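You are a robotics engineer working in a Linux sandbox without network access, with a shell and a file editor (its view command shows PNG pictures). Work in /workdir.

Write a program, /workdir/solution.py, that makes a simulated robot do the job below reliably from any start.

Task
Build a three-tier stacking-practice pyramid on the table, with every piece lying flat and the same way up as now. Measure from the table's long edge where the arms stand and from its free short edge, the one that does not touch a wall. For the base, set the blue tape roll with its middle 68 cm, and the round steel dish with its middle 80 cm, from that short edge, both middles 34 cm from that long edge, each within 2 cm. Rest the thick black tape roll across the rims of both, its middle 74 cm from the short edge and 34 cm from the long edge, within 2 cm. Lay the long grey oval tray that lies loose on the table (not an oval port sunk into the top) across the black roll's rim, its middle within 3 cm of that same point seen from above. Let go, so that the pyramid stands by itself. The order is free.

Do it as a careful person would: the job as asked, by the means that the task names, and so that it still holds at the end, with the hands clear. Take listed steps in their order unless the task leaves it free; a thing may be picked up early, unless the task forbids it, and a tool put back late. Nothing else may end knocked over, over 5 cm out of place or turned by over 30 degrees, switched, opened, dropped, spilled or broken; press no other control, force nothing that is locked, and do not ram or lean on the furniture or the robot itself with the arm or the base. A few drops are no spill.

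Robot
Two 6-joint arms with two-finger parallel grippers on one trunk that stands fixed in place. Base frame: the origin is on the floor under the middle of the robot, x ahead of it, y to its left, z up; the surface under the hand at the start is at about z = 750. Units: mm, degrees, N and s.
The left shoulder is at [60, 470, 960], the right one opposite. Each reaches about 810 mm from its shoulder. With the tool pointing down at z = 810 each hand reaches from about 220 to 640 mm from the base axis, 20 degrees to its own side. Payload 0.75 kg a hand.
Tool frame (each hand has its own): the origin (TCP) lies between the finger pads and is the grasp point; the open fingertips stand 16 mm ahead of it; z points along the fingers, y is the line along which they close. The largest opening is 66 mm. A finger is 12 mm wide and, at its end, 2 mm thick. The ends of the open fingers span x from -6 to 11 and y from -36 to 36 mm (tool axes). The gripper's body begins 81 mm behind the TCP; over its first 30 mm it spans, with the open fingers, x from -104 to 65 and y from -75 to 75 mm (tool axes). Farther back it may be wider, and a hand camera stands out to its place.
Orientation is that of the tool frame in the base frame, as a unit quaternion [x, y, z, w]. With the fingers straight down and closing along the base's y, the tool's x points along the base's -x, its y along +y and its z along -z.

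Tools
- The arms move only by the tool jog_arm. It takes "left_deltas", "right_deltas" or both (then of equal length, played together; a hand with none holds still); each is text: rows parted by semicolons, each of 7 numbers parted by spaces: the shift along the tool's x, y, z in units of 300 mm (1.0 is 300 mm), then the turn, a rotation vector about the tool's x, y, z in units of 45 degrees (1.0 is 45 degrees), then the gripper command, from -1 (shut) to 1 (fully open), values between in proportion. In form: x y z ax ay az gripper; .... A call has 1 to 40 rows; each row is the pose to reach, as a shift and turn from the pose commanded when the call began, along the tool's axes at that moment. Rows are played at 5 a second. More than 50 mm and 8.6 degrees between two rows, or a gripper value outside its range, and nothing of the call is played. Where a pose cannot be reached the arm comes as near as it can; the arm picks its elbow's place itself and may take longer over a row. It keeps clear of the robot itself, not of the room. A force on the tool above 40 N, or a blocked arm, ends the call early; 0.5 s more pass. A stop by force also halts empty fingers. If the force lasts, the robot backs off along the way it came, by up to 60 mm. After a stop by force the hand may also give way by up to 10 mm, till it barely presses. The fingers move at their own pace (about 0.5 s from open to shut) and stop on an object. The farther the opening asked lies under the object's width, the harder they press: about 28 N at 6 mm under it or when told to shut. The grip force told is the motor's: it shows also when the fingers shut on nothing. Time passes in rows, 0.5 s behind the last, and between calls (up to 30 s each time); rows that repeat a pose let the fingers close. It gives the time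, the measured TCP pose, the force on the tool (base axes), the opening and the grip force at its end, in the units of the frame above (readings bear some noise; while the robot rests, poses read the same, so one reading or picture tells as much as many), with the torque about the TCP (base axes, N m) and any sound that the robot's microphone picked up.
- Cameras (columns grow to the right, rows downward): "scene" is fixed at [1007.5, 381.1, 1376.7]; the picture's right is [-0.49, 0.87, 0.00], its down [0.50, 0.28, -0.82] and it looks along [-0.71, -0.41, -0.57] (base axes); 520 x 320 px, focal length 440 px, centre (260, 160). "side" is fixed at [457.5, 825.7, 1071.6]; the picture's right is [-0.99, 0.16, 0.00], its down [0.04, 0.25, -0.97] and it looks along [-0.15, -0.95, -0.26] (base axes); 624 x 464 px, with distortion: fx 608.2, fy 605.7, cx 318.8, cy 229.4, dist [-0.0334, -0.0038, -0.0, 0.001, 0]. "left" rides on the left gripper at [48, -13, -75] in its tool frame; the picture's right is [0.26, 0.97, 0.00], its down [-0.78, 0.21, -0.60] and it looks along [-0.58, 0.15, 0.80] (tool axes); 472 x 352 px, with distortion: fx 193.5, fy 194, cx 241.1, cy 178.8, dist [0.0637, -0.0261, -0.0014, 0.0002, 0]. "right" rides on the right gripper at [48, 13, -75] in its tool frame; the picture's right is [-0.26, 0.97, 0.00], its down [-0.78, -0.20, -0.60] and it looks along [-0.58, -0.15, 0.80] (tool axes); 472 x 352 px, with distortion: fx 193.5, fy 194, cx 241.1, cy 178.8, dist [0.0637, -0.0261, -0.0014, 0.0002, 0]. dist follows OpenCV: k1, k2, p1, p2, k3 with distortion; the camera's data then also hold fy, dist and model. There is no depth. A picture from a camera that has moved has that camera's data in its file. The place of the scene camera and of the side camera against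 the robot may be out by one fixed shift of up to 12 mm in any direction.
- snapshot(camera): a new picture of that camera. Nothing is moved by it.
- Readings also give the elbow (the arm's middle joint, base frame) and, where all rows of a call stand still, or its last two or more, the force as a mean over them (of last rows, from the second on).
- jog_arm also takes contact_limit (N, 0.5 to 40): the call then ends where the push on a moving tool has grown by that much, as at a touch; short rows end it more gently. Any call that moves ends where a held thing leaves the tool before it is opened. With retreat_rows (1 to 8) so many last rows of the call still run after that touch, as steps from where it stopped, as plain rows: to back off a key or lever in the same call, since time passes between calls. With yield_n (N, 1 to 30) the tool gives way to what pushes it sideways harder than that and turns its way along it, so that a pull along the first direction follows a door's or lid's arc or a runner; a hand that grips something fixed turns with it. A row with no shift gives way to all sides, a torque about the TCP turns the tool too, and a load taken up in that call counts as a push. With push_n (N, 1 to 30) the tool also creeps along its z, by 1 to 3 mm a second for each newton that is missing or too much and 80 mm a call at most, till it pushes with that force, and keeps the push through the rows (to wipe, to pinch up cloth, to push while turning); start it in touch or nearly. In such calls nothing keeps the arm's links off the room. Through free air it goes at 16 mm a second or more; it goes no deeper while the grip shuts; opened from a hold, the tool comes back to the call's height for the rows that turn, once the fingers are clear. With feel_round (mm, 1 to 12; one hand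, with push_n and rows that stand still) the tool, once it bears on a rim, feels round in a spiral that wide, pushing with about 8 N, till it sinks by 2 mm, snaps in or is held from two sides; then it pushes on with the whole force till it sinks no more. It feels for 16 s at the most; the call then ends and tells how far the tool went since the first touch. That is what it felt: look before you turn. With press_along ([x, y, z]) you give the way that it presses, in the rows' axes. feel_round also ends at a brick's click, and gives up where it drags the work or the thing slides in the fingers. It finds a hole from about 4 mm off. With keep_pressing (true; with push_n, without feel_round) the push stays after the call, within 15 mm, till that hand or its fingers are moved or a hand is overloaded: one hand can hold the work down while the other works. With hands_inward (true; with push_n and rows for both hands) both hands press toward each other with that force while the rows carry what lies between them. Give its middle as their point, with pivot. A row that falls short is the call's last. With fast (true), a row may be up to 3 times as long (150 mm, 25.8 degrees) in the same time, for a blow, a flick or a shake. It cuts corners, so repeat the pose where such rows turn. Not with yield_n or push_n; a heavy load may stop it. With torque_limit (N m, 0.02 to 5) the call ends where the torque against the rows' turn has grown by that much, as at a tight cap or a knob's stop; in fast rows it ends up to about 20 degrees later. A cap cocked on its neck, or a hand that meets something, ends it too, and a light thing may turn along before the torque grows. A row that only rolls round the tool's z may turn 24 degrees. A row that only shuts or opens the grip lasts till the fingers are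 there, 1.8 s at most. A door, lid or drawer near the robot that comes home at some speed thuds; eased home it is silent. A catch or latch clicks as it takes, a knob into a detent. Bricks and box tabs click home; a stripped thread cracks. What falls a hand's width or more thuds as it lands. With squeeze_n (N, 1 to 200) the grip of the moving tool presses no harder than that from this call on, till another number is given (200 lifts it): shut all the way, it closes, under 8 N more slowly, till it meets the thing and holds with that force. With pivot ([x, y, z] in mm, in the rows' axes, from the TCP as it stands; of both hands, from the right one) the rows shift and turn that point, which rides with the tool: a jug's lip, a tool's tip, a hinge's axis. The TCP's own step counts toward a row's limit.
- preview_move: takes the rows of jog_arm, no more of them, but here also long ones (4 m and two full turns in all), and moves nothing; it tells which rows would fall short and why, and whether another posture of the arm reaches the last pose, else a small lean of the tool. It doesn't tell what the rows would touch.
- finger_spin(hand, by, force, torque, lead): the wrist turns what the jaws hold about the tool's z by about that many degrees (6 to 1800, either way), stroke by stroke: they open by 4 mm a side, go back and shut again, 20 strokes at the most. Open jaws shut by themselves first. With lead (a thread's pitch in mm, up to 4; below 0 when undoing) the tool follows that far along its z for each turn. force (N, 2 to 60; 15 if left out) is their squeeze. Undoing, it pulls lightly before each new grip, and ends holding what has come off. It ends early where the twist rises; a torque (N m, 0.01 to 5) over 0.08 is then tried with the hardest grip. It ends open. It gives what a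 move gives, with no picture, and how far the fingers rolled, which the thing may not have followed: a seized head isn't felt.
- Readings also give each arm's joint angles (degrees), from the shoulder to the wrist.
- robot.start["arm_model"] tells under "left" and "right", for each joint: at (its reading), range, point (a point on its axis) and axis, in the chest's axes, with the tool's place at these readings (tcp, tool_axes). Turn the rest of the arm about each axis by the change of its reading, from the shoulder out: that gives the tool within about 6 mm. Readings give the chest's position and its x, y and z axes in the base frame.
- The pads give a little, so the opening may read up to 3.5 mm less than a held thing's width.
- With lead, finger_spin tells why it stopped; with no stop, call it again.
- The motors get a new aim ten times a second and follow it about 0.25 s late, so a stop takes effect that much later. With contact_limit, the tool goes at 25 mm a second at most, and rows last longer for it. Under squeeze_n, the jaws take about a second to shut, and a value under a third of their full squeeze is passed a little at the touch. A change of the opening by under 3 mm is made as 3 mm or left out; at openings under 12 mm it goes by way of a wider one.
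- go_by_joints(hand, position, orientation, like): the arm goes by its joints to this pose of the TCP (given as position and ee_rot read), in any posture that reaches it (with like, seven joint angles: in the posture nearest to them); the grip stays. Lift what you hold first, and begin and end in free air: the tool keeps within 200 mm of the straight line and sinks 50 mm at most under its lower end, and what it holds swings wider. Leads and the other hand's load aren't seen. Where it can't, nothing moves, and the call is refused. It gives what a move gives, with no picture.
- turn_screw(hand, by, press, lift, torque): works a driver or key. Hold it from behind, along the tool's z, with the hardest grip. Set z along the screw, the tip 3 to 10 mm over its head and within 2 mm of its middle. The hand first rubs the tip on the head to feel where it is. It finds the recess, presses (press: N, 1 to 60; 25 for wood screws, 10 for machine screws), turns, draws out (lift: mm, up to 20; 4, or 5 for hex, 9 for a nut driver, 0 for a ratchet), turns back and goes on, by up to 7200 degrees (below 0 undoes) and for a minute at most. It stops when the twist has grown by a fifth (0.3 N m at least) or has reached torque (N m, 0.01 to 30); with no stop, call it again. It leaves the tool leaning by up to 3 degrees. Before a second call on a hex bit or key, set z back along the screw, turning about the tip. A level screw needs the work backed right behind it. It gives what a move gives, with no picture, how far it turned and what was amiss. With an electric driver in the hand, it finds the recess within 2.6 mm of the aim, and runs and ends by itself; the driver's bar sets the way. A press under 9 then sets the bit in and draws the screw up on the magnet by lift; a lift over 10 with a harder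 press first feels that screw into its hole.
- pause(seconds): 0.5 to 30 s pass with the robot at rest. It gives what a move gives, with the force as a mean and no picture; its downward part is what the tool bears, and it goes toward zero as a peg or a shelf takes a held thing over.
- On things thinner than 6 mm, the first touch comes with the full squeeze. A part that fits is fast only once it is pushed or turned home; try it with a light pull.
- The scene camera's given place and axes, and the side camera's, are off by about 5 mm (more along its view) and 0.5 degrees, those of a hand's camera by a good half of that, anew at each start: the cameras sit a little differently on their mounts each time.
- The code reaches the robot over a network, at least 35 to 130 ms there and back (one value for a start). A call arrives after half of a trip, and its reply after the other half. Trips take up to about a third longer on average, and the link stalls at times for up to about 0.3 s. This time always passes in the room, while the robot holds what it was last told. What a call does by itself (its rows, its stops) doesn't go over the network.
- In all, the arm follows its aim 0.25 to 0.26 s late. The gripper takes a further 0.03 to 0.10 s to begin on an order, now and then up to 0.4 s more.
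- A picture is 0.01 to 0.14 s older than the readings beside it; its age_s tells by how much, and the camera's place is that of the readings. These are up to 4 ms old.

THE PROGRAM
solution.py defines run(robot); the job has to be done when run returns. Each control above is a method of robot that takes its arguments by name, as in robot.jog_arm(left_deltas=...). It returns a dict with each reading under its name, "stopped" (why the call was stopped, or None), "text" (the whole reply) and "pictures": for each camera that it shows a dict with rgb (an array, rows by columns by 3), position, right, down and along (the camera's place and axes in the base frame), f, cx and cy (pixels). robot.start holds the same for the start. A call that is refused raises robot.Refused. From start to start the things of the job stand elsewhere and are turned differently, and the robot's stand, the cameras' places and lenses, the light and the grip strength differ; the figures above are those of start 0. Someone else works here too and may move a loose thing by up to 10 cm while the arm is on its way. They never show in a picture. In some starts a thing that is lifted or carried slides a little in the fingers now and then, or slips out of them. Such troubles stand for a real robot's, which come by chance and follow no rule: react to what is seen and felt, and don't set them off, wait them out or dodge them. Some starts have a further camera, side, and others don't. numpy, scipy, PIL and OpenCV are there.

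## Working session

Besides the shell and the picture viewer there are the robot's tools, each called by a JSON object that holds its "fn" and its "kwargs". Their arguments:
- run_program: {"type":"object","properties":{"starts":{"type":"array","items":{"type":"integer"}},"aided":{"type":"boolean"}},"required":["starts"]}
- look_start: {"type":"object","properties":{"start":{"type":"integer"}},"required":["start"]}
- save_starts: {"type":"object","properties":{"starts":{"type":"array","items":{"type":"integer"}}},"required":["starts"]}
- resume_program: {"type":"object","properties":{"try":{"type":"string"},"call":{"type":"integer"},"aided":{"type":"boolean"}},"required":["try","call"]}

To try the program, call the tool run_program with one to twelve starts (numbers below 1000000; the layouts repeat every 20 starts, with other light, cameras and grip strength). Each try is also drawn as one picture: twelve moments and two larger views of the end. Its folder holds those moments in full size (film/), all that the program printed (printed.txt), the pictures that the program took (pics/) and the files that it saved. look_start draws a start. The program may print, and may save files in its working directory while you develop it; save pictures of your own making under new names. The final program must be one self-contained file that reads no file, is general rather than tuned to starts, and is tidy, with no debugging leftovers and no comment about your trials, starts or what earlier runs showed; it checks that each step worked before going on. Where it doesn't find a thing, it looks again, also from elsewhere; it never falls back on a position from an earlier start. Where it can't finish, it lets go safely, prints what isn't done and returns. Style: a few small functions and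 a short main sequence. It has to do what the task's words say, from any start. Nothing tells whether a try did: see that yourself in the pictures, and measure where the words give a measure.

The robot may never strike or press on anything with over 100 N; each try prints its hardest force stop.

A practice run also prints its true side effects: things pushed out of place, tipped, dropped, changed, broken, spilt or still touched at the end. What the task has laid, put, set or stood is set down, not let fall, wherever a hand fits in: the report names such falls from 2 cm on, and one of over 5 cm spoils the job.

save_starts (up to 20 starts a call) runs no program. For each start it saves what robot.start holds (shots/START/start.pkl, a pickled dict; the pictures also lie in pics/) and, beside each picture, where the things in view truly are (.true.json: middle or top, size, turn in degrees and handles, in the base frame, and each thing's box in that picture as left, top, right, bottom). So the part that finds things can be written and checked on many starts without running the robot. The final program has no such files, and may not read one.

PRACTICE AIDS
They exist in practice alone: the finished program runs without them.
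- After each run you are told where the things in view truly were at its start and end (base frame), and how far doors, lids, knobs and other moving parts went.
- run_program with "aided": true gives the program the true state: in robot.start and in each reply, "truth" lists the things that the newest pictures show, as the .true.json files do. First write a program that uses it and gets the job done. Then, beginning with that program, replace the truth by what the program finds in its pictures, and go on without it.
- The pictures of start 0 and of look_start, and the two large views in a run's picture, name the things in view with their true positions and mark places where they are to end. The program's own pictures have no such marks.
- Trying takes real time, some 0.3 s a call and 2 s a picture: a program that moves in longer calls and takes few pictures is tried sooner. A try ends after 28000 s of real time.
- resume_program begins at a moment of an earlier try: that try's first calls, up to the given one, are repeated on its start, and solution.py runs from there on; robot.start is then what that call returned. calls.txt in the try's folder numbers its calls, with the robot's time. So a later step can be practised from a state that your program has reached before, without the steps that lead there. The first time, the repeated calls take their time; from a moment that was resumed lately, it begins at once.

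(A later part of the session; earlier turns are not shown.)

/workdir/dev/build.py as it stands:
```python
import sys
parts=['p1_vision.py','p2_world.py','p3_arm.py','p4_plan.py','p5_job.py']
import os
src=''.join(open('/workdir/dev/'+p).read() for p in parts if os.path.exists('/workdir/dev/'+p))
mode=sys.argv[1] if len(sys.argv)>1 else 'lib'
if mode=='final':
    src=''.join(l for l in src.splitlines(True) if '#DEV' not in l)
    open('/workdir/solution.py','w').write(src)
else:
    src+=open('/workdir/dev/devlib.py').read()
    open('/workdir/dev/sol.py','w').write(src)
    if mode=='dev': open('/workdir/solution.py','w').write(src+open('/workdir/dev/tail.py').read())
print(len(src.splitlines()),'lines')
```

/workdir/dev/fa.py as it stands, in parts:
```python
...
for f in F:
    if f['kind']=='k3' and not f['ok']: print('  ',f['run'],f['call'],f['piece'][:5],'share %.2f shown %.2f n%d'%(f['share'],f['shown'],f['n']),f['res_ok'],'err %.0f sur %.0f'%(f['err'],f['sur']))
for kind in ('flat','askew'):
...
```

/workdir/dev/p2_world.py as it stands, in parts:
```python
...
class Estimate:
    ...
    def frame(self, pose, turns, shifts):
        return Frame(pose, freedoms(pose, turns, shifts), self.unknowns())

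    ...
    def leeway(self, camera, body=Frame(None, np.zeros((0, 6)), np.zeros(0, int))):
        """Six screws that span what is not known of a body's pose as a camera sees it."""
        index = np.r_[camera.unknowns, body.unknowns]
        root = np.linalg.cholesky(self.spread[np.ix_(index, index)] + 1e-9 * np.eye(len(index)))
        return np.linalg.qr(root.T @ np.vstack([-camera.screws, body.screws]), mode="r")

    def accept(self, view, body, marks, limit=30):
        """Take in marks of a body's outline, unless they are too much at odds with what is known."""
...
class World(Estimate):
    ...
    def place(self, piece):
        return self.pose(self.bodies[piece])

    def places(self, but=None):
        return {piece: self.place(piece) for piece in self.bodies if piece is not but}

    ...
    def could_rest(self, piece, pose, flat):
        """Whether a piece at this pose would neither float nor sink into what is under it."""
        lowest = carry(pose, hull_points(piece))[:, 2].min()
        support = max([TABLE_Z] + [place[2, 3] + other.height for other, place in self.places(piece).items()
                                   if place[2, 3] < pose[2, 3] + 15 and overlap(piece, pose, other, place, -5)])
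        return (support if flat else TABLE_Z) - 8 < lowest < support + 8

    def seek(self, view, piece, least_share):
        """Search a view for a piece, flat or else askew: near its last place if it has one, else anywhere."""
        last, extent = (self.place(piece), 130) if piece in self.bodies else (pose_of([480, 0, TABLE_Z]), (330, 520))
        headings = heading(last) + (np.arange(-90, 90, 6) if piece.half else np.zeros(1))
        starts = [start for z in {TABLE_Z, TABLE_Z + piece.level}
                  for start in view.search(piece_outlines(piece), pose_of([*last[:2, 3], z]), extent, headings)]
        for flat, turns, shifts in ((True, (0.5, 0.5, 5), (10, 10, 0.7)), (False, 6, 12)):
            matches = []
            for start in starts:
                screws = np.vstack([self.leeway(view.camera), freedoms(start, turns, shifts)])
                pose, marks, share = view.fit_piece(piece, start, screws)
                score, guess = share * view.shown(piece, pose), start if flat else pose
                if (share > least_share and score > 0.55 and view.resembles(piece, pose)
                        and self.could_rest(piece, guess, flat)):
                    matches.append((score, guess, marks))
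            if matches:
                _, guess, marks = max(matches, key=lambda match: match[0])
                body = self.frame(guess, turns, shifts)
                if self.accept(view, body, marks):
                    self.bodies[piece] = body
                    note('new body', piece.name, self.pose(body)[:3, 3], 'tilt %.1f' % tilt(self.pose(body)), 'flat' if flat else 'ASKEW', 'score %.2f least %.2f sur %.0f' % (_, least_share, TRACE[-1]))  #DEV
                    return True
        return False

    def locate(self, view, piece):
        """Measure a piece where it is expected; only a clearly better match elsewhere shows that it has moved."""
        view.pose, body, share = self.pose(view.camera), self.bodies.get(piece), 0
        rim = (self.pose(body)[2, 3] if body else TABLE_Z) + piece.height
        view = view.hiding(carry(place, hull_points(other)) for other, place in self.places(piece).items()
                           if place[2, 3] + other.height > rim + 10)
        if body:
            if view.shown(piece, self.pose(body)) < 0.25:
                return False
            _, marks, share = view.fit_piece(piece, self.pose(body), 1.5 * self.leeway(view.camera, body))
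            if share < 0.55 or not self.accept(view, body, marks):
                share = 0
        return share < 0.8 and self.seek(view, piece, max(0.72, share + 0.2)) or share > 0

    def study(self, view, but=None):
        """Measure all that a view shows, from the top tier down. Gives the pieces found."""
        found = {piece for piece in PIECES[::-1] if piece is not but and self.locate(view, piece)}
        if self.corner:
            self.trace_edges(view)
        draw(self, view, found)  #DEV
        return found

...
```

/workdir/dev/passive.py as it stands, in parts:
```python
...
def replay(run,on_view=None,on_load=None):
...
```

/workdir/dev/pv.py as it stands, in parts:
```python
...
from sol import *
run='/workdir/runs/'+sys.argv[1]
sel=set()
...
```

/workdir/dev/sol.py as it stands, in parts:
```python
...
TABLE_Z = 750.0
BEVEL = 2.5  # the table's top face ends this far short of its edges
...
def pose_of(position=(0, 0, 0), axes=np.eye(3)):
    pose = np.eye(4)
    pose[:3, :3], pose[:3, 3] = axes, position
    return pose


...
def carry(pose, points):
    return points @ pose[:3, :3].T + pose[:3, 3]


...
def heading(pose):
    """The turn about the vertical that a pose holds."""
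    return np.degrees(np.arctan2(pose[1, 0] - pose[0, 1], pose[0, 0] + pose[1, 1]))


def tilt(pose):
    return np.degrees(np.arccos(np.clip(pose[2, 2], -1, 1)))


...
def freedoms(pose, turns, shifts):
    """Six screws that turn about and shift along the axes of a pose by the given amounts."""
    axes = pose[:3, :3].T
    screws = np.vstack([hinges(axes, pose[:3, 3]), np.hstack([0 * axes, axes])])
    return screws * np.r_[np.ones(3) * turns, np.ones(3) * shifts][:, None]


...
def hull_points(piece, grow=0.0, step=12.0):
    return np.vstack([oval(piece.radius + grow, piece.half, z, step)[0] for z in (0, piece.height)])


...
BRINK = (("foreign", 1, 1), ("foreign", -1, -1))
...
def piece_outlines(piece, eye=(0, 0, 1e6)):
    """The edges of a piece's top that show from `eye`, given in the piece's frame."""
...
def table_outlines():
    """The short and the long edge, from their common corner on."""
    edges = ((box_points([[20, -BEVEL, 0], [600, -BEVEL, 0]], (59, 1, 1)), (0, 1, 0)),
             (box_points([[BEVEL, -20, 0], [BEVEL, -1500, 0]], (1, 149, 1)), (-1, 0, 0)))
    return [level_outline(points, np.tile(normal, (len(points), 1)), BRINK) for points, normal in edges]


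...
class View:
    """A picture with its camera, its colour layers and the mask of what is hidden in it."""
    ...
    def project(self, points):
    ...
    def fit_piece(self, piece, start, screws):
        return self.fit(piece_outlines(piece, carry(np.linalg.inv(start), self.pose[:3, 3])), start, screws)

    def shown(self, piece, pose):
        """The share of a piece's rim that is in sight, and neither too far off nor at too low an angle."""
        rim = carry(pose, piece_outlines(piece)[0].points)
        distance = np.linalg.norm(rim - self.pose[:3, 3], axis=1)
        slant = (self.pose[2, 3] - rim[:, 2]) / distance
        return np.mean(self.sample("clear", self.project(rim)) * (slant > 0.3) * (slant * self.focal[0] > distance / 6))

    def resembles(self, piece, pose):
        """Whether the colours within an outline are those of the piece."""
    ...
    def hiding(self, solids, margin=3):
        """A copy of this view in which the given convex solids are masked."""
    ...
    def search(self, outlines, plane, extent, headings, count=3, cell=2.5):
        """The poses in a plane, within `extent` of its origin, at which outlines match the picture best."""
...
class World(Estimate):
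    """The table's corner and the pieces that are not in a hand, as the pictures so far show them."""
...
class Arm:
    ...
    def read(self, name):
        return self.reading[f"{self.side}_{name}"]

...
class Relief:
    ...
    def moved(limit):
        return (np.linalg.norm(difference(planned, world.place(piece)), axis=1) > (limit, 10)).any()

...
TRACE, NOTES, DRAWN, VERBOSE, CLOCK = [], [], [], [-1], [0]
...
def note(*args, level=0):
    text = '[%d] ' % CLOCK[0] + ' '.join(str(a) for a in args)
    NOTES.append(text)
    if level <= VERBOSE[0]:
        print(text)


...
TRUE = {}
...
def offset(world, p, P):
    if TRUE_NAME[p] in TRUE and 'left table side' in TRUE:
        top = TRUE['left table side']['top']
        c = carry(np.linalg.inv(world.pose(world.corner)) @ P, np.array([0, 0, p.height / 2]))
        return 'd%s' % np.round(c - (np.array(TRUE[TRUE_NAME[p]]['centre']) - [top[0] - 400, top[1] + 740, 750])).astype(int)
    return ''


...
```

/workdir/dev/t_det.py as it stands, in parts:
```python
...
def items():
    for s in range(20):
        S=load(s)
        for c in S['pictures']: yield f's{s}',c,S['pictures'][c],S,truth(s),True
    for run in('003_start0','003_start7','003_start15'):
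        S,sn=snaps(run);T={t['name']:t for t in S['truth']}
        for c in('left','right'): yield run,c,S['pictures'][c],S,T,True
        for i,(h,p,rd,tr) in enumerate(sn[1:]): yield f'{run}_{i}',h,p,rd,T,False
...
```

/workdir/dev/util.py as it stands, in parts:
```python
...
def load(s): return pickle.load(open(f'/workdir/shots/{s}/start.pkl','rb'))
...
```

View /workdir/pics/a.png

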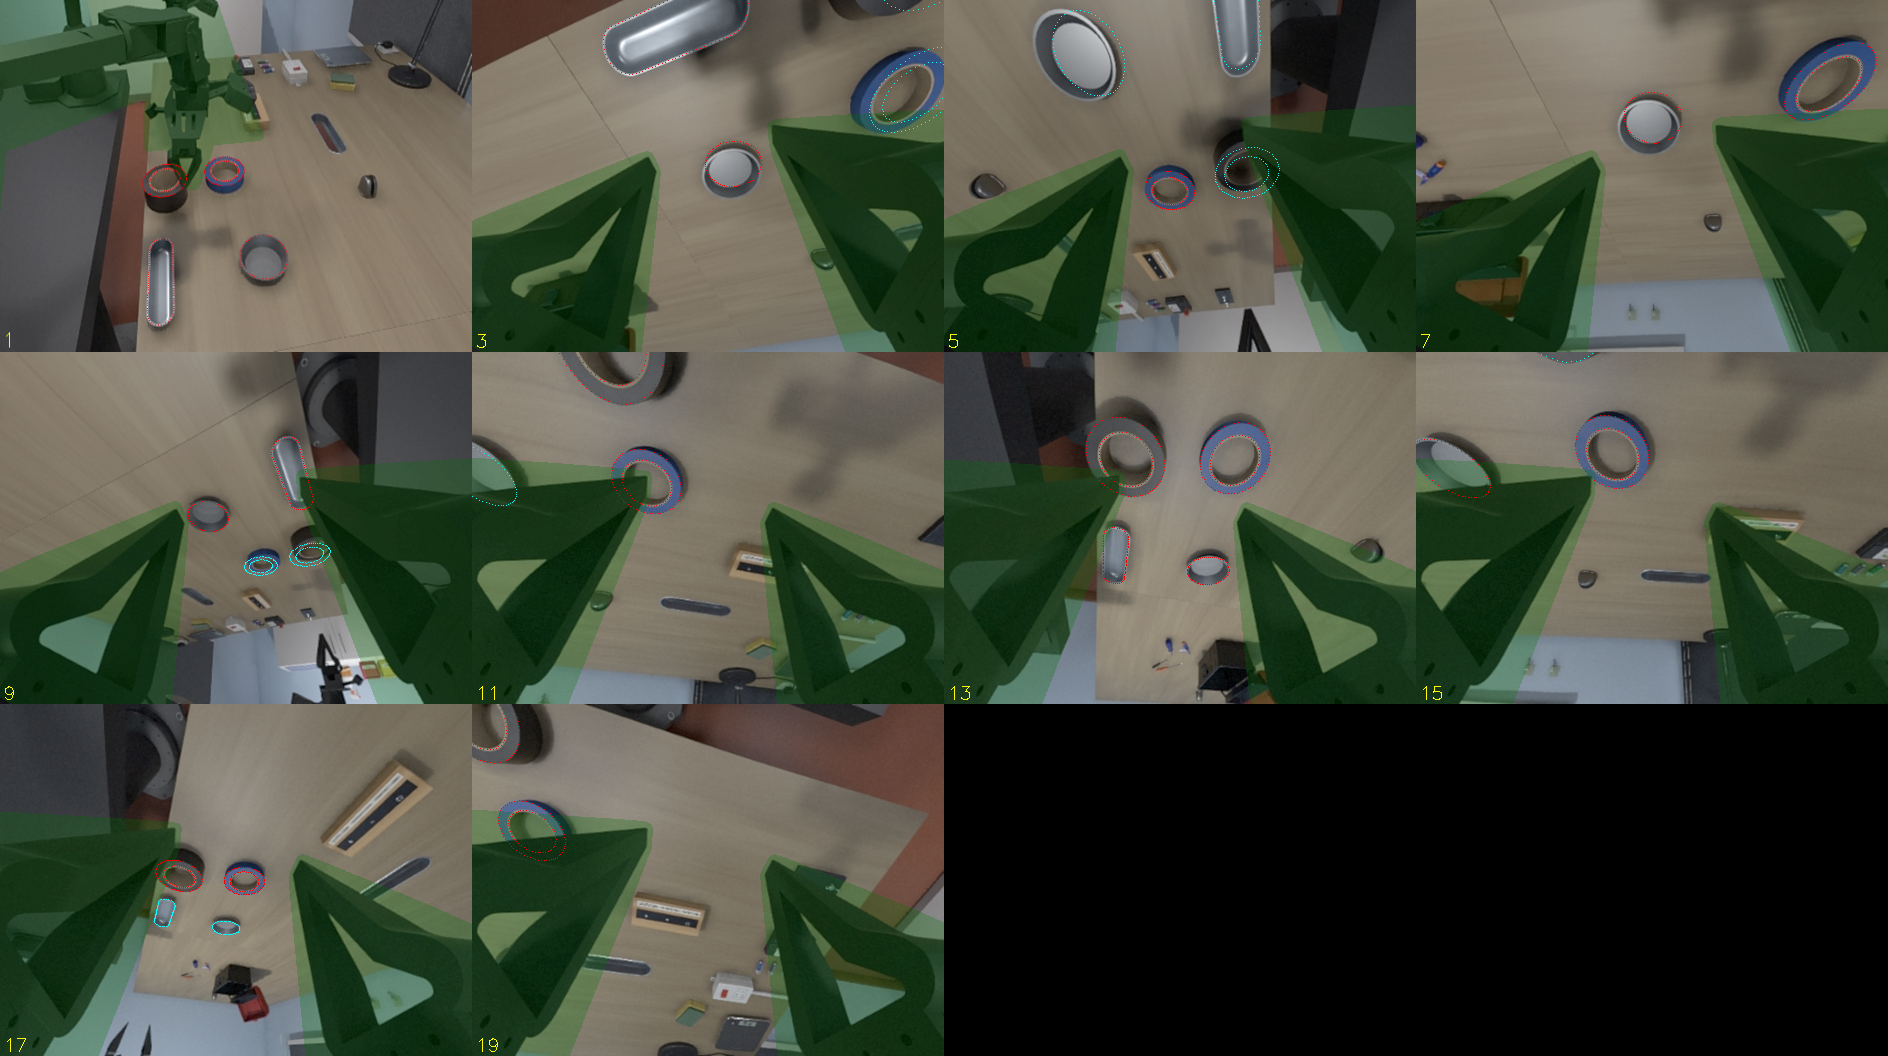

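```bash
cd /workdir/dev && python - <<'EOF'
s=open('p2_world.py').read()
a=s.index('    def seek(self');b=s.index('    def study(self')
new='''    def seek(self, view, piece, least_share):
        """Search a view for a piece, flat or else askew: near its last place if it has one, else anywhere."""
        last, extent = (self.place(piece), 130) if piece in self.bodies else (pose_of([480, 0, TABLE_Z]), (330, 520))
        headings = heading(last) + (np.arange(-90, 90, 6) if piece.half else np.zeros(1))
        starts = [start for z in {TABLE_Z, TABLE_Z + piece.level}
                  for start in view.search(piece_outlines(piece), pose_of([*last[:2, 3], z]), extent, headings)]
        for flat, turns, shifts in ((True, (0.5, 0.5, 8), (60, 60, 0.7)), (False, 6, (30, 30, 12))):
            matches = []
            for start in starts:
                screws = np.vstack([self.leeway(view.camera), freedoms(start, turns, np.minimum(shifts, 12))])
                pose, marks, share = view.fit_piece(piece, start, screws)
                score, guess = share * view.shown(piece, pose), start if flat else pose
                if (share > least_share and score > 0.55 and view.resembles(piece, pose)
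                        and self.could_rest(piece, guess, flat)):
                    matches.append((score, guess, marks))
            if matches:
                _, guess, marks = max(matches, key=lambda match: match[0])
                if piece in self.bodies and self.accept(view, self.bodies[piece], marks):
                    return True
                body = self.frame(guess, turns, shifts)
                if self.accept(view, body, marks):
                    self.bodies[piece] = body
                    note('new body', piece.name, self.pose(body)[:3, 3], 'tilt %.1f' % tilt(self.pose(body)), 'flat' if flat else 'ASKEW', 'score %.2f least %.2f sur %.0f' % (_, least_share, TRACE[-1]))  #DEV
                    return True
        return False

    def locate(self, view, piece):
        """Measure a piece where it is expected; only a clearly better match elsewhere shows that it has moved."""
        view.pose, body = self.pose(view.camera), self.bodies.get(piece)
        rim = (self.pose(body)[2, 3] if body else TABLE_Z) + piece.height
        view = view.hiding(carry(place, hull_points(other)) for other, place in self.places(piece).items()
                           if place[2, 3] + other.height > rim + 10)
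        if not body:
            return self.seek(view, piece, 0.72)
        if view.shown(piece, self.pose(body)) < 0.25:
            return False
        _, marks, share = view.fit_piece(piece, self.pose(body), 1.5 * self.leeway(view.camera, body))
        if share > 0.8:
            return self.accept(view, body, marks) or self.seek(view, piece, 0.8)
        return self.seek(view, piece, max(0.72, share + 0.15)) or share > 0.62 and self.accept(view, body, marks, 18)

'''
open('p2_world.py','w').write(s[:a]+new+s[b:])
EOF
python build.py lib; export OMP_NUM_THREADS=1; python pv.py 006_start7 1-20; python passive.py '006_*' -v
```

```text
1054 lines
1 scene acc n86 s2; seek oval  True; acc n88 s5; seek black True; acc n66 s4; seek steel True; acc n105 s4; seek blue  True
       | L [0. 0. 0. 0. 0. 0.] R [0. 0. 0. 0. 0. 0.]
3 survey acc n68 s3; oval  sh0.00 in0.51 px0.0; acc n64 s3; seek oval  True; black sh0.87 in0.23 px4.6; acc n13 s4; steel sh1.00 in1.00 px0.7; acc n66 s4; blue  sh1.00 in0.55 px1.4; acc n67 s6
       | L [0. 0. 0. 0. 0. 0.] R [-1.2 -0.3  0.2  3.9  0.4  1.3]
5 survey oval  sh0.97 in0.47 px2.8; acc n39 s3; black sh0.91 in0.55 px0.5; acc n61 s15; steel sh1.00 in1.00 px0.9; acc n66 s3; blue  sh0.98 in1.00 px0.4; acc n118 s5
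       | L [0. 0. 0. 0. 0. 0.] R [-1.2 -0.4  0.1  4.4  0.6  1.4]
7 survey steel sh1.00 in1.00 px1.3; acc n66 s3; blue  sh0.99 in0.73 px0.8; acc n90 s3
       | L [0. 0. 0. 0. 0. 0.] R [-1.  -0.4  0.2  4.3  0.4  1.6]
9 survey oval  sh0.98 in0.72 px2.3; acc n60 s3; black sh0.87 in0.30 px0.5; acc n58 s13; steel sh0.95 in0.92 px0.7; acc n54 s8; blue  sh0.94 in0.29 px0.1; acc n113 s8
       | L [0. 0. 0. 0. 0. 0.] R [-1.1 -0.6  0.3  4.   0.1  1.5]
11 survey acc n67 s2; black sh0.36 in0.44 px19.0; seek black False; blue  sh0.13 in0.67 px3.8; acc n76 s4; seek blue  True
       | L [ 0.7 -0.1 -0.2  0.7 -0.5 -1.4] R [-1.1 -0.6  0.3  4.   0.1  1.5]
13 survey oval  sh1.00 in0.85 px3.3; acc n67 s3; black sh0.93 in0.82 px1.3; acc n92 s8; steel sh1.00 in1.00 px0.3; acc n66 s5; blue  sh0.97 in1.00 px0.3; acc n116 s4
       | L [ 0.7 -0.2 -0.   0.9 -1.3 -0.5] R [-1.2 -0.6  0.3  4.   0.1  1.6]
15 survey steel sh0.94 in0.27 px0.5; acc n15 s2; blue  sh0.97 in0.92 px0.9; acc n110 s5
       | L [ 0.6 -0.1  0.   0.8 -1.4 -0.8] R [-1.3 -0.6  0.3  4.   0.1  1.6]
17 survey black sh0.96 in0.63 px0.9; acc n76 s7; blue  sh0.98 in1.00 px0.3; acc n118 s5
       | L [ 0.5 -0.3  0.1  0.8 -1.2 -1. ] R [-1.3 -0.6  0.3  4.   0.1  1.7]
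19 survey black sh0.96 in0.39 px2.0; acc n45 s5; blue  sh1.00 in0.29 px0.2; acc n17 s3
       | L [ 0.4 -0.3  0.1  0.8 -1.2 -1.2] R [-1.3 -0.6  0.3  4.   0.1  1.7]
006_start10 end [-3 -4  1] [-4 -4 -1] [-5 -4  0] [-3 -4  0]
006_start11 end [-3 -4  1] [-2 -2  0] [-3 -3 -1] [-3 -3  1]
   [32] hand blue tape roll err [ -7. -12.   1.] tilt 0
      [32] new body blue tape roll [358.5 236.4 750.3] tilt 0.4 flat score 0.77 least 0.72 sur 10
      [36] new body blue tape roll [370.7 259.7 750.2] tilt 0.2 flat score 0.99 least 0.72 sur 4
006_start12 end [-13  -3   1] [-11  -2   0] [-15  -4   1] [-13  -4   0]
   [28] scene steel dish err [-13.  -3.  -0.] tilt 1
   [28] scene black tape roll err [-11.  -3.  -0.] tilt 1
   [28] scene oval tray err [-12.  -1.  -0.] tilt 0
   [31] hand steel dish err [-13.  -4.   0.] tilt 1
   [31] hand oval tray err [-12.  -2.  -0.] tilt 0
   [43] hand steel dish err [-13.  -3.   0.] tilt 1
   [43] hand oval tray err [-12.  -1.  -0.] tilt 0
   [45] scene steel dish err [-13.  -4.   0.] tilt 1
   [45] scene oval tray err [-12.  -2.   0.] tilt 0
   [47] hand steel dish err [-13.  -3.   0.] tilt 1
   [47] hand oval tray err [-12.  -1.   0.] tilt 0
   [54] hand steel dish err [-13.  -3.  -0.] tilt 1
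   [54] hand oval tray err [-12.  -1.   0.] tilt 0
   [56] scene steel dish err [-13.  -3.  -0.] tilt 1
   [56] scene oval tray err [-12.  -1.   0.] tilt 0
   [72] site steel dish err [-13.  -3.  -0.] tilt 1
   [72] site oval tray err [-12.  -1.   0.] tilt 0
   [80] scene steel dish err [-13.  -3.  -0.] tilt 1
   [80] scene oval tray err [-12.  -1.   0.] tilt 0
   [82] hand steel dish err [-13.  -3.  -0.] tilt 1
   [82] hand oval tray err [-12.  -1.   0.] tilt 0
   [84] hand steel dish err [-13.  -3.  -0.] tilt 1
   [88] hand steel dish err [-13.  -3.  -0.] tilt 1
   [94] hand steel dish err [-15.  -4.  -0.] tilt 0
   [94] hand oval tray err [-12.  -1.   0.] tilt 0
   [96] scene steel dish err [-14.  -3.  -1.] tilt 0
   [96] scene oval tray err [-12.  -1.   0.] tilt 0
   [98] hand steel dish err [-14.  -2.  -1.] tilt 1
   [98] hand oval tray err [-12.  -0.   0.] tilt 0
   [100] hand steel dish err [-14.  -2.  -1.] tilt 1
   [100] hand oval tray err [-12.  -1.   0.] tilt 0
   [103] hand steel dish err [-14.  -2.  -1.] tilt 1
   [112] site oval tray err [-12.  -1.   0.] tilt 0
   [118] hand steel dish err [-12.  -4.  -0.] tilt 1
   [120] scene steel dish err [-12.  -4.  -0.] tilt 1
   [120] scene oval tray err [-12.  -0.   0.] tilt 1
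   [122] hand steel dish err [-11.  -3.  -0.] tilt 1
   [122] hand oval tray err [-12.  -0.   0.] tilt 0
   [125] hand steel dish err [-11.  -4.  -0.] tilt 1
   [140] hand blue tape roll err [-11.  -5.   1.] tilt 0
   [140] hand steel dish err [-13.  -4.  -0.] tilt 0
   [142] scene blue tape roll err [-11.  -5.   1.] tilt 0
   [142] scene steel dish err [-13.  -4.  -1.] tilt 0
   [142] scene black tape roll err [-22.  10. -13.] tilt 0
   [142] scene oval tray err [-12.  -0.   0.] tilt 0
   [144] hand blue tape roll err [-11.  -4.   1.] tilt 0
   [144] hand steel dish err [-13.  -4.  -0.] tilt 0
   [144] hand black tape roll err [-10.  -6.  -6.] tilt 14
   [144] hand oval tray err [-12.   0.   0.] tilt 0
   [146] hand blue tape roll err [-11.  -5.   1.] tilt 0
   [146] hand steel dish err [-13.  -4.  -0.] tilt 1
   [146] hand black tape roll err [-10.  -4.  -3.] tilt 14
   [149] hand blue tape roll err [-11.  -5.   1.] tilt 0
   [149] hand steel dish err [-13.  -4.  -0.] tilt 1
   [149] hand black tape roll err [-10.  -3.  -1.] tilt 15
   [151] hand steel dish err [-13.  -4.  -0.] tilt 1
   [151] hand black tape roll err [-10.  -3.  -1.] tilt 15
   [154] hand steel dish err [-13.  -4.  -0.] tilt 1
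   [154] hand black tape roll err [-10.  -3.  -1.] tilt 14
   [160] load oval tray err [-12.  -0.   0.] tilt 0
   [161] site blue tape roll err [-11.  -4.   1.] tilt 0
   [161] site steel dish err [-13.  -4.  -1.] tilt 1
   [161] site oval tray err [-12.  -0.   0.] tilt 0
   [169] hand blue tape roll err [-11.  -4.   1.] tilt 0
   [169] hand steel dish err [-13.  -4.  -1.] tilt 1
   [169] hand oval tray err [-12.  -0.   0.] tilt 1
   [171] scene blue tape roll err [-11.  -4.   1.] tilt 0
   [171] scene steel dish err [-13.  -4.  -1.] tilt 1
   [171] scene oval tray err [-12.  -0.   0.] tilt 1
   [173] hand blue tape roll err [-11.  -4.   1.] tilt 0
   [173] hand steel dish err [-13.  -4.  -0.] tilt 1
   [175] hand blue tape roll err [-11.  -4.   1.] tilt 0
   [175] hand steel dish err [-13.  -4.  -0.] tilt 1
   [178] hand steel dish err [-13.  -4.  -0.] tilt 1
   [186] site blue tape roll err [-11.  -4.   1.] tilt 0
   [186] site oval tray err [-12.  -0.   0.] tilt 1
   [193] hand blue tape roll err [-11.  -4.   1.] tilt 0
   [193] hand steel dish err [-12.  -3.  -0.] tilt 0
   [193] hand black tape roll err [-11.  -1.  -0.] tilt 0
   [195] scene blue tape roll err [-11.  -4.   1.] tilt 0
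   [195] scene steel dish err [-12.  -3.  -0.] tilt 0
   [195] scene black tape roll err [-11.  -1.  -0.] tilt 1
   [195] scene oval tray err [-13.   0.   0.] tilt 1
   [197] hand blue tape roll err [-11.  -4.   1.] tilt 0
   [197] hand steel dish err [-12.  -3.  -0.] tilt 1
   [197] hand black tape roll err [-11.  -0.  -0.] tilt 1
   [197] hand oval tray err [-12.   0.   0.] tilt 1
   [199] hand steel dish err [-12.  -3.  -0.] tilt 1
   [199] hand black tape roll err [-11.  -0.  -0.] tilt 1
   [202] hand black tape roll err [-11.  -1.  -0.] tilt 1
   [210] load blue tape roll err [-11.  -4.   1.] tilt 0
   [211] site steel dish err [-12.  -3.  -0.] tilt 1
   [211] site oval tray err [-12.   0.   0.] tilt 1
   [221] hand steel dish err [-11.  -3.  -0.] tilt 1
   [221] hand black tape roll err [-10.  -5.  -0.] tilt 0
   [223] scene blue tape roll err [-11.  -4.   1.] tilt 0
   [223] scene steel dish err [-11.  -4.  -0.] tilt 1
   [223] scene black tape roll err [-11.  -4.   0.] tilt 0
   [223] scene oval tray err [-12.   0.   0.] tilt 1
   [225] hand oval tray err [-12.   0.   0.] tilt 1
   [227] hand oval tray err [-12.   0.   0.] tilt 1
   [231] hand oval tray err [-12.   0.   0.] tilt 1
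   [240] site steel dish err [-12.  -3.  -0.] tilt 1
   [247] hand black tape roll err [-15.  -5.   0.] tilt 1
   [247] hand oval tray err [-12.  -6.   0.] tilt 0
   [249] scene steel dish err [-11.  -2.  -1.] tilt 1
   [249] scene oval tray err [-12.  -5.   1.] tilt 0
   [251] hand blue tape roll err [-13.  -3.   1.] tilt 0
   [251] hand black tape roll err [-15.  -4.   1.] tilt 1
   [251] hand oval tray err [-13.  -4.   0.] tilt 1
   [253] hand blue tape roll err [-13.  -3.   1.] tilt 0
   [253] hand black tape roll err [-15.  -4.   1.] tilt 1
   [253] hand oval tray err [-13.  -4.   0.] tilt 1
      [43] new body blue tape roll [336.3 191.8 750.3] tilt 0.1 flat score 0.97 least 0.72 sur 4
      [54] new body blue tape roll [396.4 187.  750.2] tilt 0.1 flat score 0.82 least 0.72 sur 3
      [94] new body steel dish [ 373.5 -197.7  750.3] tilt 0.1 flat score 1.00 least 0.72 sur 4
      [140] new body steel dish [528.9 -52.7 750.3] tilt 0.4 flat score 0.80 least 0.72 sur 5
      [142] new body black tape roll [395.5  27.6 750. ] tilt 0.4 flat score 0.77 least 0.72 sur 18
      [144] new body black tape roll [411.8  16.5 759. ] tilt 14.1 ASKEW score 0.89 least 0.72 sur 9
006_start13 end [-2 -5  0] [-3 -5  1] [-3 -4 -1] [-4 -5  0]
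      [136] new body oval tray [ 306.  -171.5  750. ] tilt 0.1 flat score 1.00 least 0.72 sur 4
006_start14 end [-1 -3  0] [-1 -3  0] [-1 -3 -1] [ 0 -2  0]
/006_start7 end [-1 -3  0] [-2 -2  0] [-4 -3 -1] [-3 -3  0]
      [42] new body blue tape roll [540.   60.  749.9] tilt 0.1 flat score 0.78 least 0.72 sur 3
/006_start8 end [-1 -1  0] [ 0 -2  0] [ 1 -1 -1] [ 0 -2  0]
      [58] new body steel dish [ 533.7 -256.9  750.1] tilt 0.2 flat score 0.84 least 0.72 sur 9
      [107] new body black tape roll [326.8 -21.7 750. ] tilt 0.2 flat score 0.67 least 0.91 sur 16
/006_start9 end [-2 -7  1] [-2 -7 -1] [-3 -7 -1] [-1 -6  0]
hand blue  89/143 cov 44/95 | steel 93/148 cov 27/90 | black 78/205 cov 18/28 | oval  102/237 cov 0/0 |
scene blue  37/37 cov 19/24 | steel 37/37 cov 21/24 | black 45/50 cov 8/10 | oval  61/61 cov 0/0 |
site blue  16/23 cov 8/14 | steel 16/18 cov 12/14 | black 25/34 cov 0/0 | oval  27/31 cov 0/0 |
load blue  5/47 cov 4/28 | steel 0/37 cov 2/28 | black 6/68 cov 0/0 | oval  1/63 cov 0/0 |
dz blue tape roll [-2.7 -1.9 -0.4  0.5  1.6] kept 0 of 16
dz steel dish [-3.1 -2.1 -0.6  8.4 16.9] kept 1 of 26
dz black tape roll [-4.6 -3.4 -1.3  2.   2.5] kept 0 of 21
dz oval tray [-5.4 -4.6 -1.6  1.5  4.8] kept 0 of 28
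```

```bash
cd /workdir/dev && cat > edges.py <<'EOF'
"""edges.py RUN: show the edge fits"""
import sys,numpy as np,cv2,sol,passive
from sol import *
ims=[]
_te=World.trace_edges
_fit=View.fit
last={}
def fit(self,outlines,*a,**k):
    r=_fit(self,outlines,*a,**k)
    if outlines[0].cue is BRINK: last['r']=r;last['v']=self
    return r
View.fit=fit
def te(self,view):
    last.clear();n=len(sol.TRACE);c0=self.pose(self.corner)[:3,3]
    r=_te(self,view)
    if last and len(last['r'][1].points)>=8:
        pose,marks,share=last['r']
        k=[id(v) for v in self.views].index(id(view)) if id(view) in [id(v) for v in self.views] else -1
        print(sol.CLOCK[0],'view',k,'marks',(abs(marks.points[:,:2])>BEVEL).sum(0),'share %.2f'%share,'used',r,'sur',np.round(sol.TRACE[n:]),'corner',self.pose(self.corner)[:2,3],'head %.2f'%heading(self.pose(self.corner)))
        im=(255*(view.rgb/255.)**.7).astype(np.uint8)[...,::-1].copy()
        for u in view.project(carry(self.pose(self.corner),np.vstack([o.points for o in table_outlines()]))): cv2.circle(im,tuple(np.int32(np.round(u)).tolist()),0,(255,255,0),1)
        for u in marks.pixels: cv2.circle(im,tuple(np.int32(np.round(u)).tolist()),0,(0,0,255),1)
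        cv2.putText(im,'%d/%d %s'%(sol.CLOCK[0],k,r),(3,300),0,.6,(0,255,255),1)
        ims.append(cv2.resize(im,(472,352)))
    return r
World.trace_edges=te
class Done(Exception): pass
def on_view(world,i,kind,found,but):
    if i>=int(sys.argv[2]): raise Done
try: passive.replay('/workdir/runs/'+sys.argv[1],on_view)
except Done: pass
print([ (k,v['top']) for k,v in sol.TRUE.items() if k=='left table side'])
ims=ims[:12]
n=4 if len(ims)>6 else 3 if len(ims)>4 else 2;ims+=[0*ims[0]]*(-len(ims)%n)
cv2.imwrite('/workdir/pics/a.png',np.vstack([np.hstack(ims[i:i+n]) for i in range(0,len(ims),n)]))
EOF
export OMP_NUM_THREADS=1; python edges.py 006_start12 100
```

```text
25 view 12 marks [17 11] share 1.00 used [17 11] sur [1.] corner [152.9 751.9] head 0.03
25 view 11 marks [23 10] share 0.94 used [23 10] sur [2.] corner [152.6 751.7] head 0.26
25 view 10 marks [34 10] share 1.00 used [34 10] sur [2.] corner [151.8 752.5] head 0.19
25 view 9 marks [26  7] share 0.97 used [26  7] sur [2.] corner [151.9 754.1] head 0.10
25 view 4 marks [37  0] share 0.76 used [37  0] sur [6.] corner [151.9 753.7] head 0.07
25 view 2 marks [53  0] share 0.90 used [53  0] sur [5.] corner [152.2 753.7] head 0.02
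25 view 0 marks [56  9] share 0.86 used [56  9] sur [10.] corner [153.5 751.6] head 0.72
28 view 13 marks [56  8] share 0.96 used [0 0] sur [64.] corner [152.9 751.9] head 0.75
45 view 18 marks [56 10] share 0.87 used [56 10] sur [3.] corner [153.6 753. ] head 0.72
56 view 22 marks [56  7] share 0.95 used [0 0] sur [70.] corner [154.2 752.7] head 0.68
72 view -1 marks [43  3] share 0.96 used [0 0] sur [84.] corner [154.3 752.8] head 0.68
80 view 30 marks [56  7] share 0.95 used [0 0] sur [69.] corner [155.  752.9] head 0.65
96 view 35 marks [56  8] share 0.94 used [0 0] sur [87.] corner [155.2 752.5] head 0.64
[('left table side', [550.0, 10.0, 750.0])]
```

View /workdir/pics/a.png

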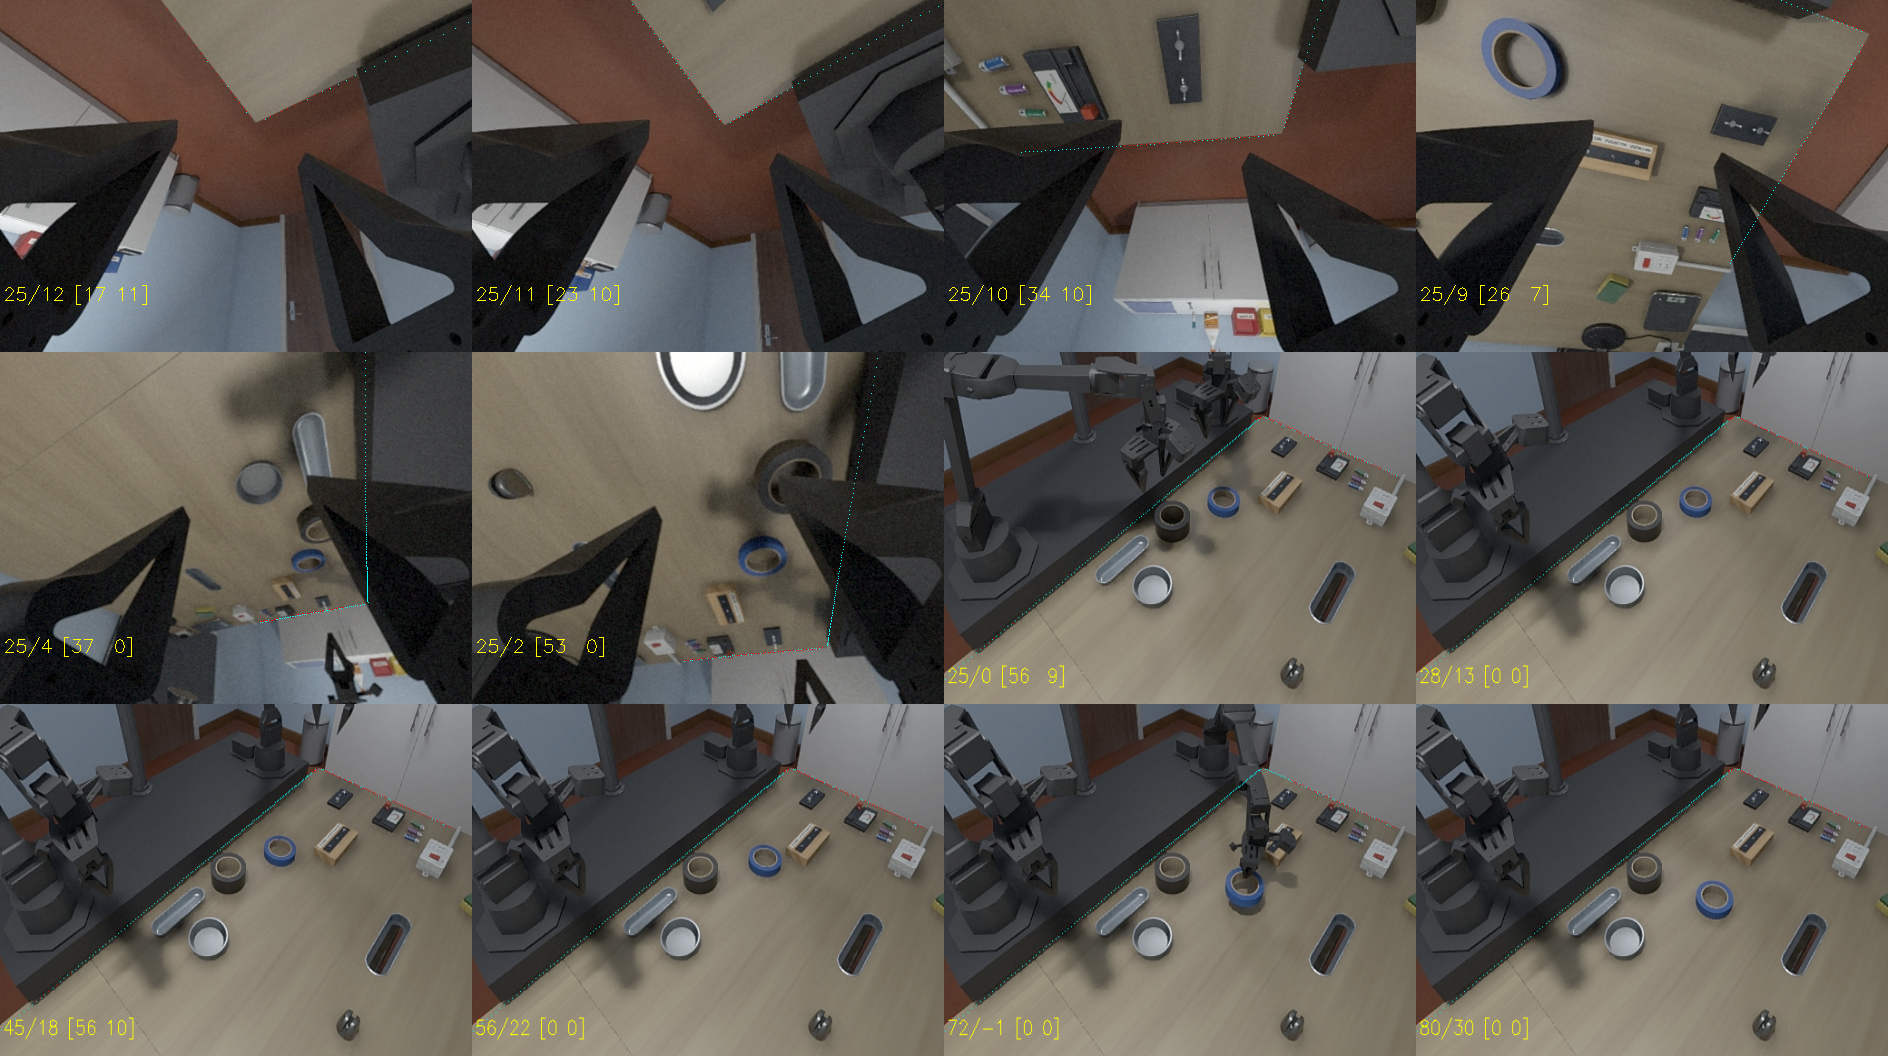

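```bash
cd /workdir && ls shots | head -50 | tr '\n' ' '; python - <<'EOF'
import json,glob,pickle
for s in sorted(glob.glob('/workdir/shots/*'),key=lambda s:int(''.join(c for c in s.split('/')[-1] if c.isdigit()) or 0)):
    T={}
    for f in glob.glob(s+'/pics/*.true.json'):
        d=json.load(open(f))
        for t in (d if isinstance(d,list) else d.get('things',[])): T[t['name']]=t
    st=pickle.load(open(s+'/start.pkl','rb'))
    t=T.get('left table side',{})
    print(s.split('/')[-1],{k:v for k,v in t.items() if k not in('box','name')},st['chest position'],st['chest axes'][0],[round(x) for x in st['pictures']['scene']['position']],'side' in st['pictures'])
EOF
```

```text
0 1 10 11 12 13 14 15 16 17 18 19 2 3 4 5 6 7 8 9 0 {'top': [550.0, 10.0, 750.0], 'size': [400.0, 260.0], 'yaw': -90.0} [0.2, -0.0, 959.9] [1.0, -0.0002, 0.0] [1008, 381, 1377] True
1 {'top': [500.0, 60.0, 750.0], 'size': [400.0, 260.0], 'yaw': -90.0} [-0.0, -0.0, 959.9] [1.0, -0.0002, 0.0] [891, -299, 1418] True
2 {'top': [600.0, 60.0, 750.0], 'size': [400.0, 260.0], 'yaw': -90.0} [0.0, 0.1, 959.9] [1.0, 0.0, 0.0] [836, -389, 1507] True
3 {'top': [550.0, 10.0, 750.0], 'size': [400.0, 260.0], 'yaw': -90.0} [0.0, -0.1, 960.2] [1.0, -0.0002, 0.0] [982, 440, 1425] True
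4 {'top': [550.0, 10.0, 750.0], 'size': [400.0, 260.0], 'yaw': -90.0} [-0.2, -0.0, 960.0] [1.0, 0.0, 0.0] [921, -276, 1546] True
5 {'top': [550.0, 60.0, 750.0], 'size': [400.0, 260.0], 'yaw': -90.0} [0.1, 0.1, 959.9] [1.0, -0.0002, 0.0] [951, -223, 1480] True
6 {'top': [550.0, 10.0, 750.0], 'size': [400.0, 260.0], 'yaw': -90.0} [0.0, -0.0, 959.7] [1.0, -0.0002, 0.0] [1049, -273, 1349] True
7 {'top': [650.0, 110.0, 750.0], 'size': [400.0, 260.0], 'yaw': -90.0} [0.0, 0.0, 960.1] [1.0, -0.0002, 0.0] [381, -661, 1345] True
8 {'top': [550.0, 10.0, 750.0], 'size': [400.0, 260.0], 'yaw': -90.0} [-0.1, 0.2, 959.9] [1.0, -0.0002, 0.0] [531, 902, 1491] True
9 {'top': [600.0, 60.0, 750.0], 'size': [400.0, 260.0], 'yaw': -90.0} [-0.1, -0.0, 960.1] [1.0, 0.0, 0.0] [786, -312, 1639] True
10 {'top': [600.0, 60.0, 750.0], 'size': [400.0, 260.0], 'yaw': -90.0} [-0.1, -0.1, 960.1] [1.0, -0.0002, 0.0] [1089, 283, 1327] True
11 {'top': [600.0, -40.0, 750.0], 'size': [400.0, 260.0], 'yaw': -90.0} [0.1, 0.1, 960.1] [1.0, -0.0002, 0.0] [891, -542, 1452] True
12 {'top': [550.0, 10.0, 750.0], 'size': [400.0, 260.0], 'yaw': -90.0} [0.1, -0.1, 960.1] [1.0, -0.0002, 0.0] [776, -520, 1442] True
13 {'top': [550.0, 10.0, 750.0], 'size': [400.0, 260.0], 'yaw': -90.0} [0.1, 0.0, 960.2] [1.0, -0.0002, 0.0] [1032, -60, 1461] True
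14 {'top': [500.0, 110.0, 750.0], 'size': [400.0, 260.0], 'yaw': -90.0} [-0.1, -0.0, 959.9] [1.0, -0.0002, 0.0] [905, 15, 1510] True
15 {'top': [500.0, 10.0, 750.0], 'size': [400.0, 260.0], 'yaw': -90.0} [0.1, 0.1, 960.0] [1.0, 0.0, 0.0] [908, -11, 1543] True
16 {'top': [550.0, 10.0, 750.0], 'size': [400.0, 260.0], 'yaw': -90.0} [0.0, 0.1, 960.1] [1.0, -0.0002, 0.0] [883, -403, 1432] True
17 {'top': [600.0, -40.0, 750.0], 'size': [400.0, 260.0], 'yaw': -90.0} [0.0, 0.1, 959.9] [1.0, -0.0002, 0.0] [1087, -290, 1418] True
18 {'top': [500.0, 110.0, 750.0], 'size': [400.0, 260.0], 'yaw': -90.0} [-0.1, -0.1, 960.0] [1.0, -0.0002, 0.0] [-66, 295, 1576] True
19 {'top': [550.0, 10.0, 750.0], 'size': [400.0, 260.0], 'yaw': -90.0} [-0.1, 0.2, 960.0] [1.0, -0.0002, 0.0] [810, -661, 1914] True
```

```bash
cd /workdir/dev && ls ../runs/005_start1 ../runs/004_start0 | head -40; python - <<'EOF'
import pickle
for r in ('004_start0','005_start1','005_start4','006_start9'):
    s,l=pickle.load(open(f'/workdir/runs/{r}/log.pkl','rb'))
    print(r,[(i+1,k['camera'][0]) for i,(n,k,_) in enumerate(l) if n=='snapshot'][:16])
EOF
```

```text
../runs/004_start0:
calls.txt
film
film.png
log.pkl
m0.jpg
m1.jpg
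m2.jpg
m3.jpg
m4.jpg
m5.jpg
notes.txt
pics
printed.txt
solution.py

../runs/005_start1:
calls.txt
film
film.png
loads.pkl
log.pkl
m0.jpg
m1.jpg
m2.jpg
m3.jpg
m4.jpg
notes.txt
pics
printed.txt
solution.py
004_start0 [(1, 's'), (3, 'r'), (5, 'r'), (7, 'r'), (9, 'r'), (11, 'l'), (13, 'l'), (15, 'l'), (17, 'l'), (19, 'l'), (21, 'l'), (23, 'l'), (25, 'l'), (28, 's'), (30, 'l'), (32, 'l')]
005_start1 [(1, 's'), (3, 'r'), (5, 'r'), (7, 'r'), (9, 'r'), (11, 'l'), (13, 'l'), (15, 'l'), (17, 'l'), (19, 'l'), (21, 'l'), (23, 'l'), (25, 'l'), (28, 's'), (30, 'l'), (33, 'l')]
005_start4 [(1, 's'), (3, 'r'), (5, 'r'), (7, 'r'), (9, 'r'), (11, 'l'), (13, 'l'), (15, 'l'), (17, 'l'), (19, 'l'), (21, 'l'), (23, 'l'), (25, 'l'), (28, 's'), (30, 'l'), (32, 'l')]
006_start9 [(1, 's'), (3, 'r'), (5, 'r'), (7, 'r'), (9, 'r'), (11, 'l'), (13, 'l'), (15, 'l'), (17, 'l'), (19, 'l'), (21, 'l'), (23, 'l'), (25, 'l'), (28, 's'), (30, 'l'), (32, 'l')]
```

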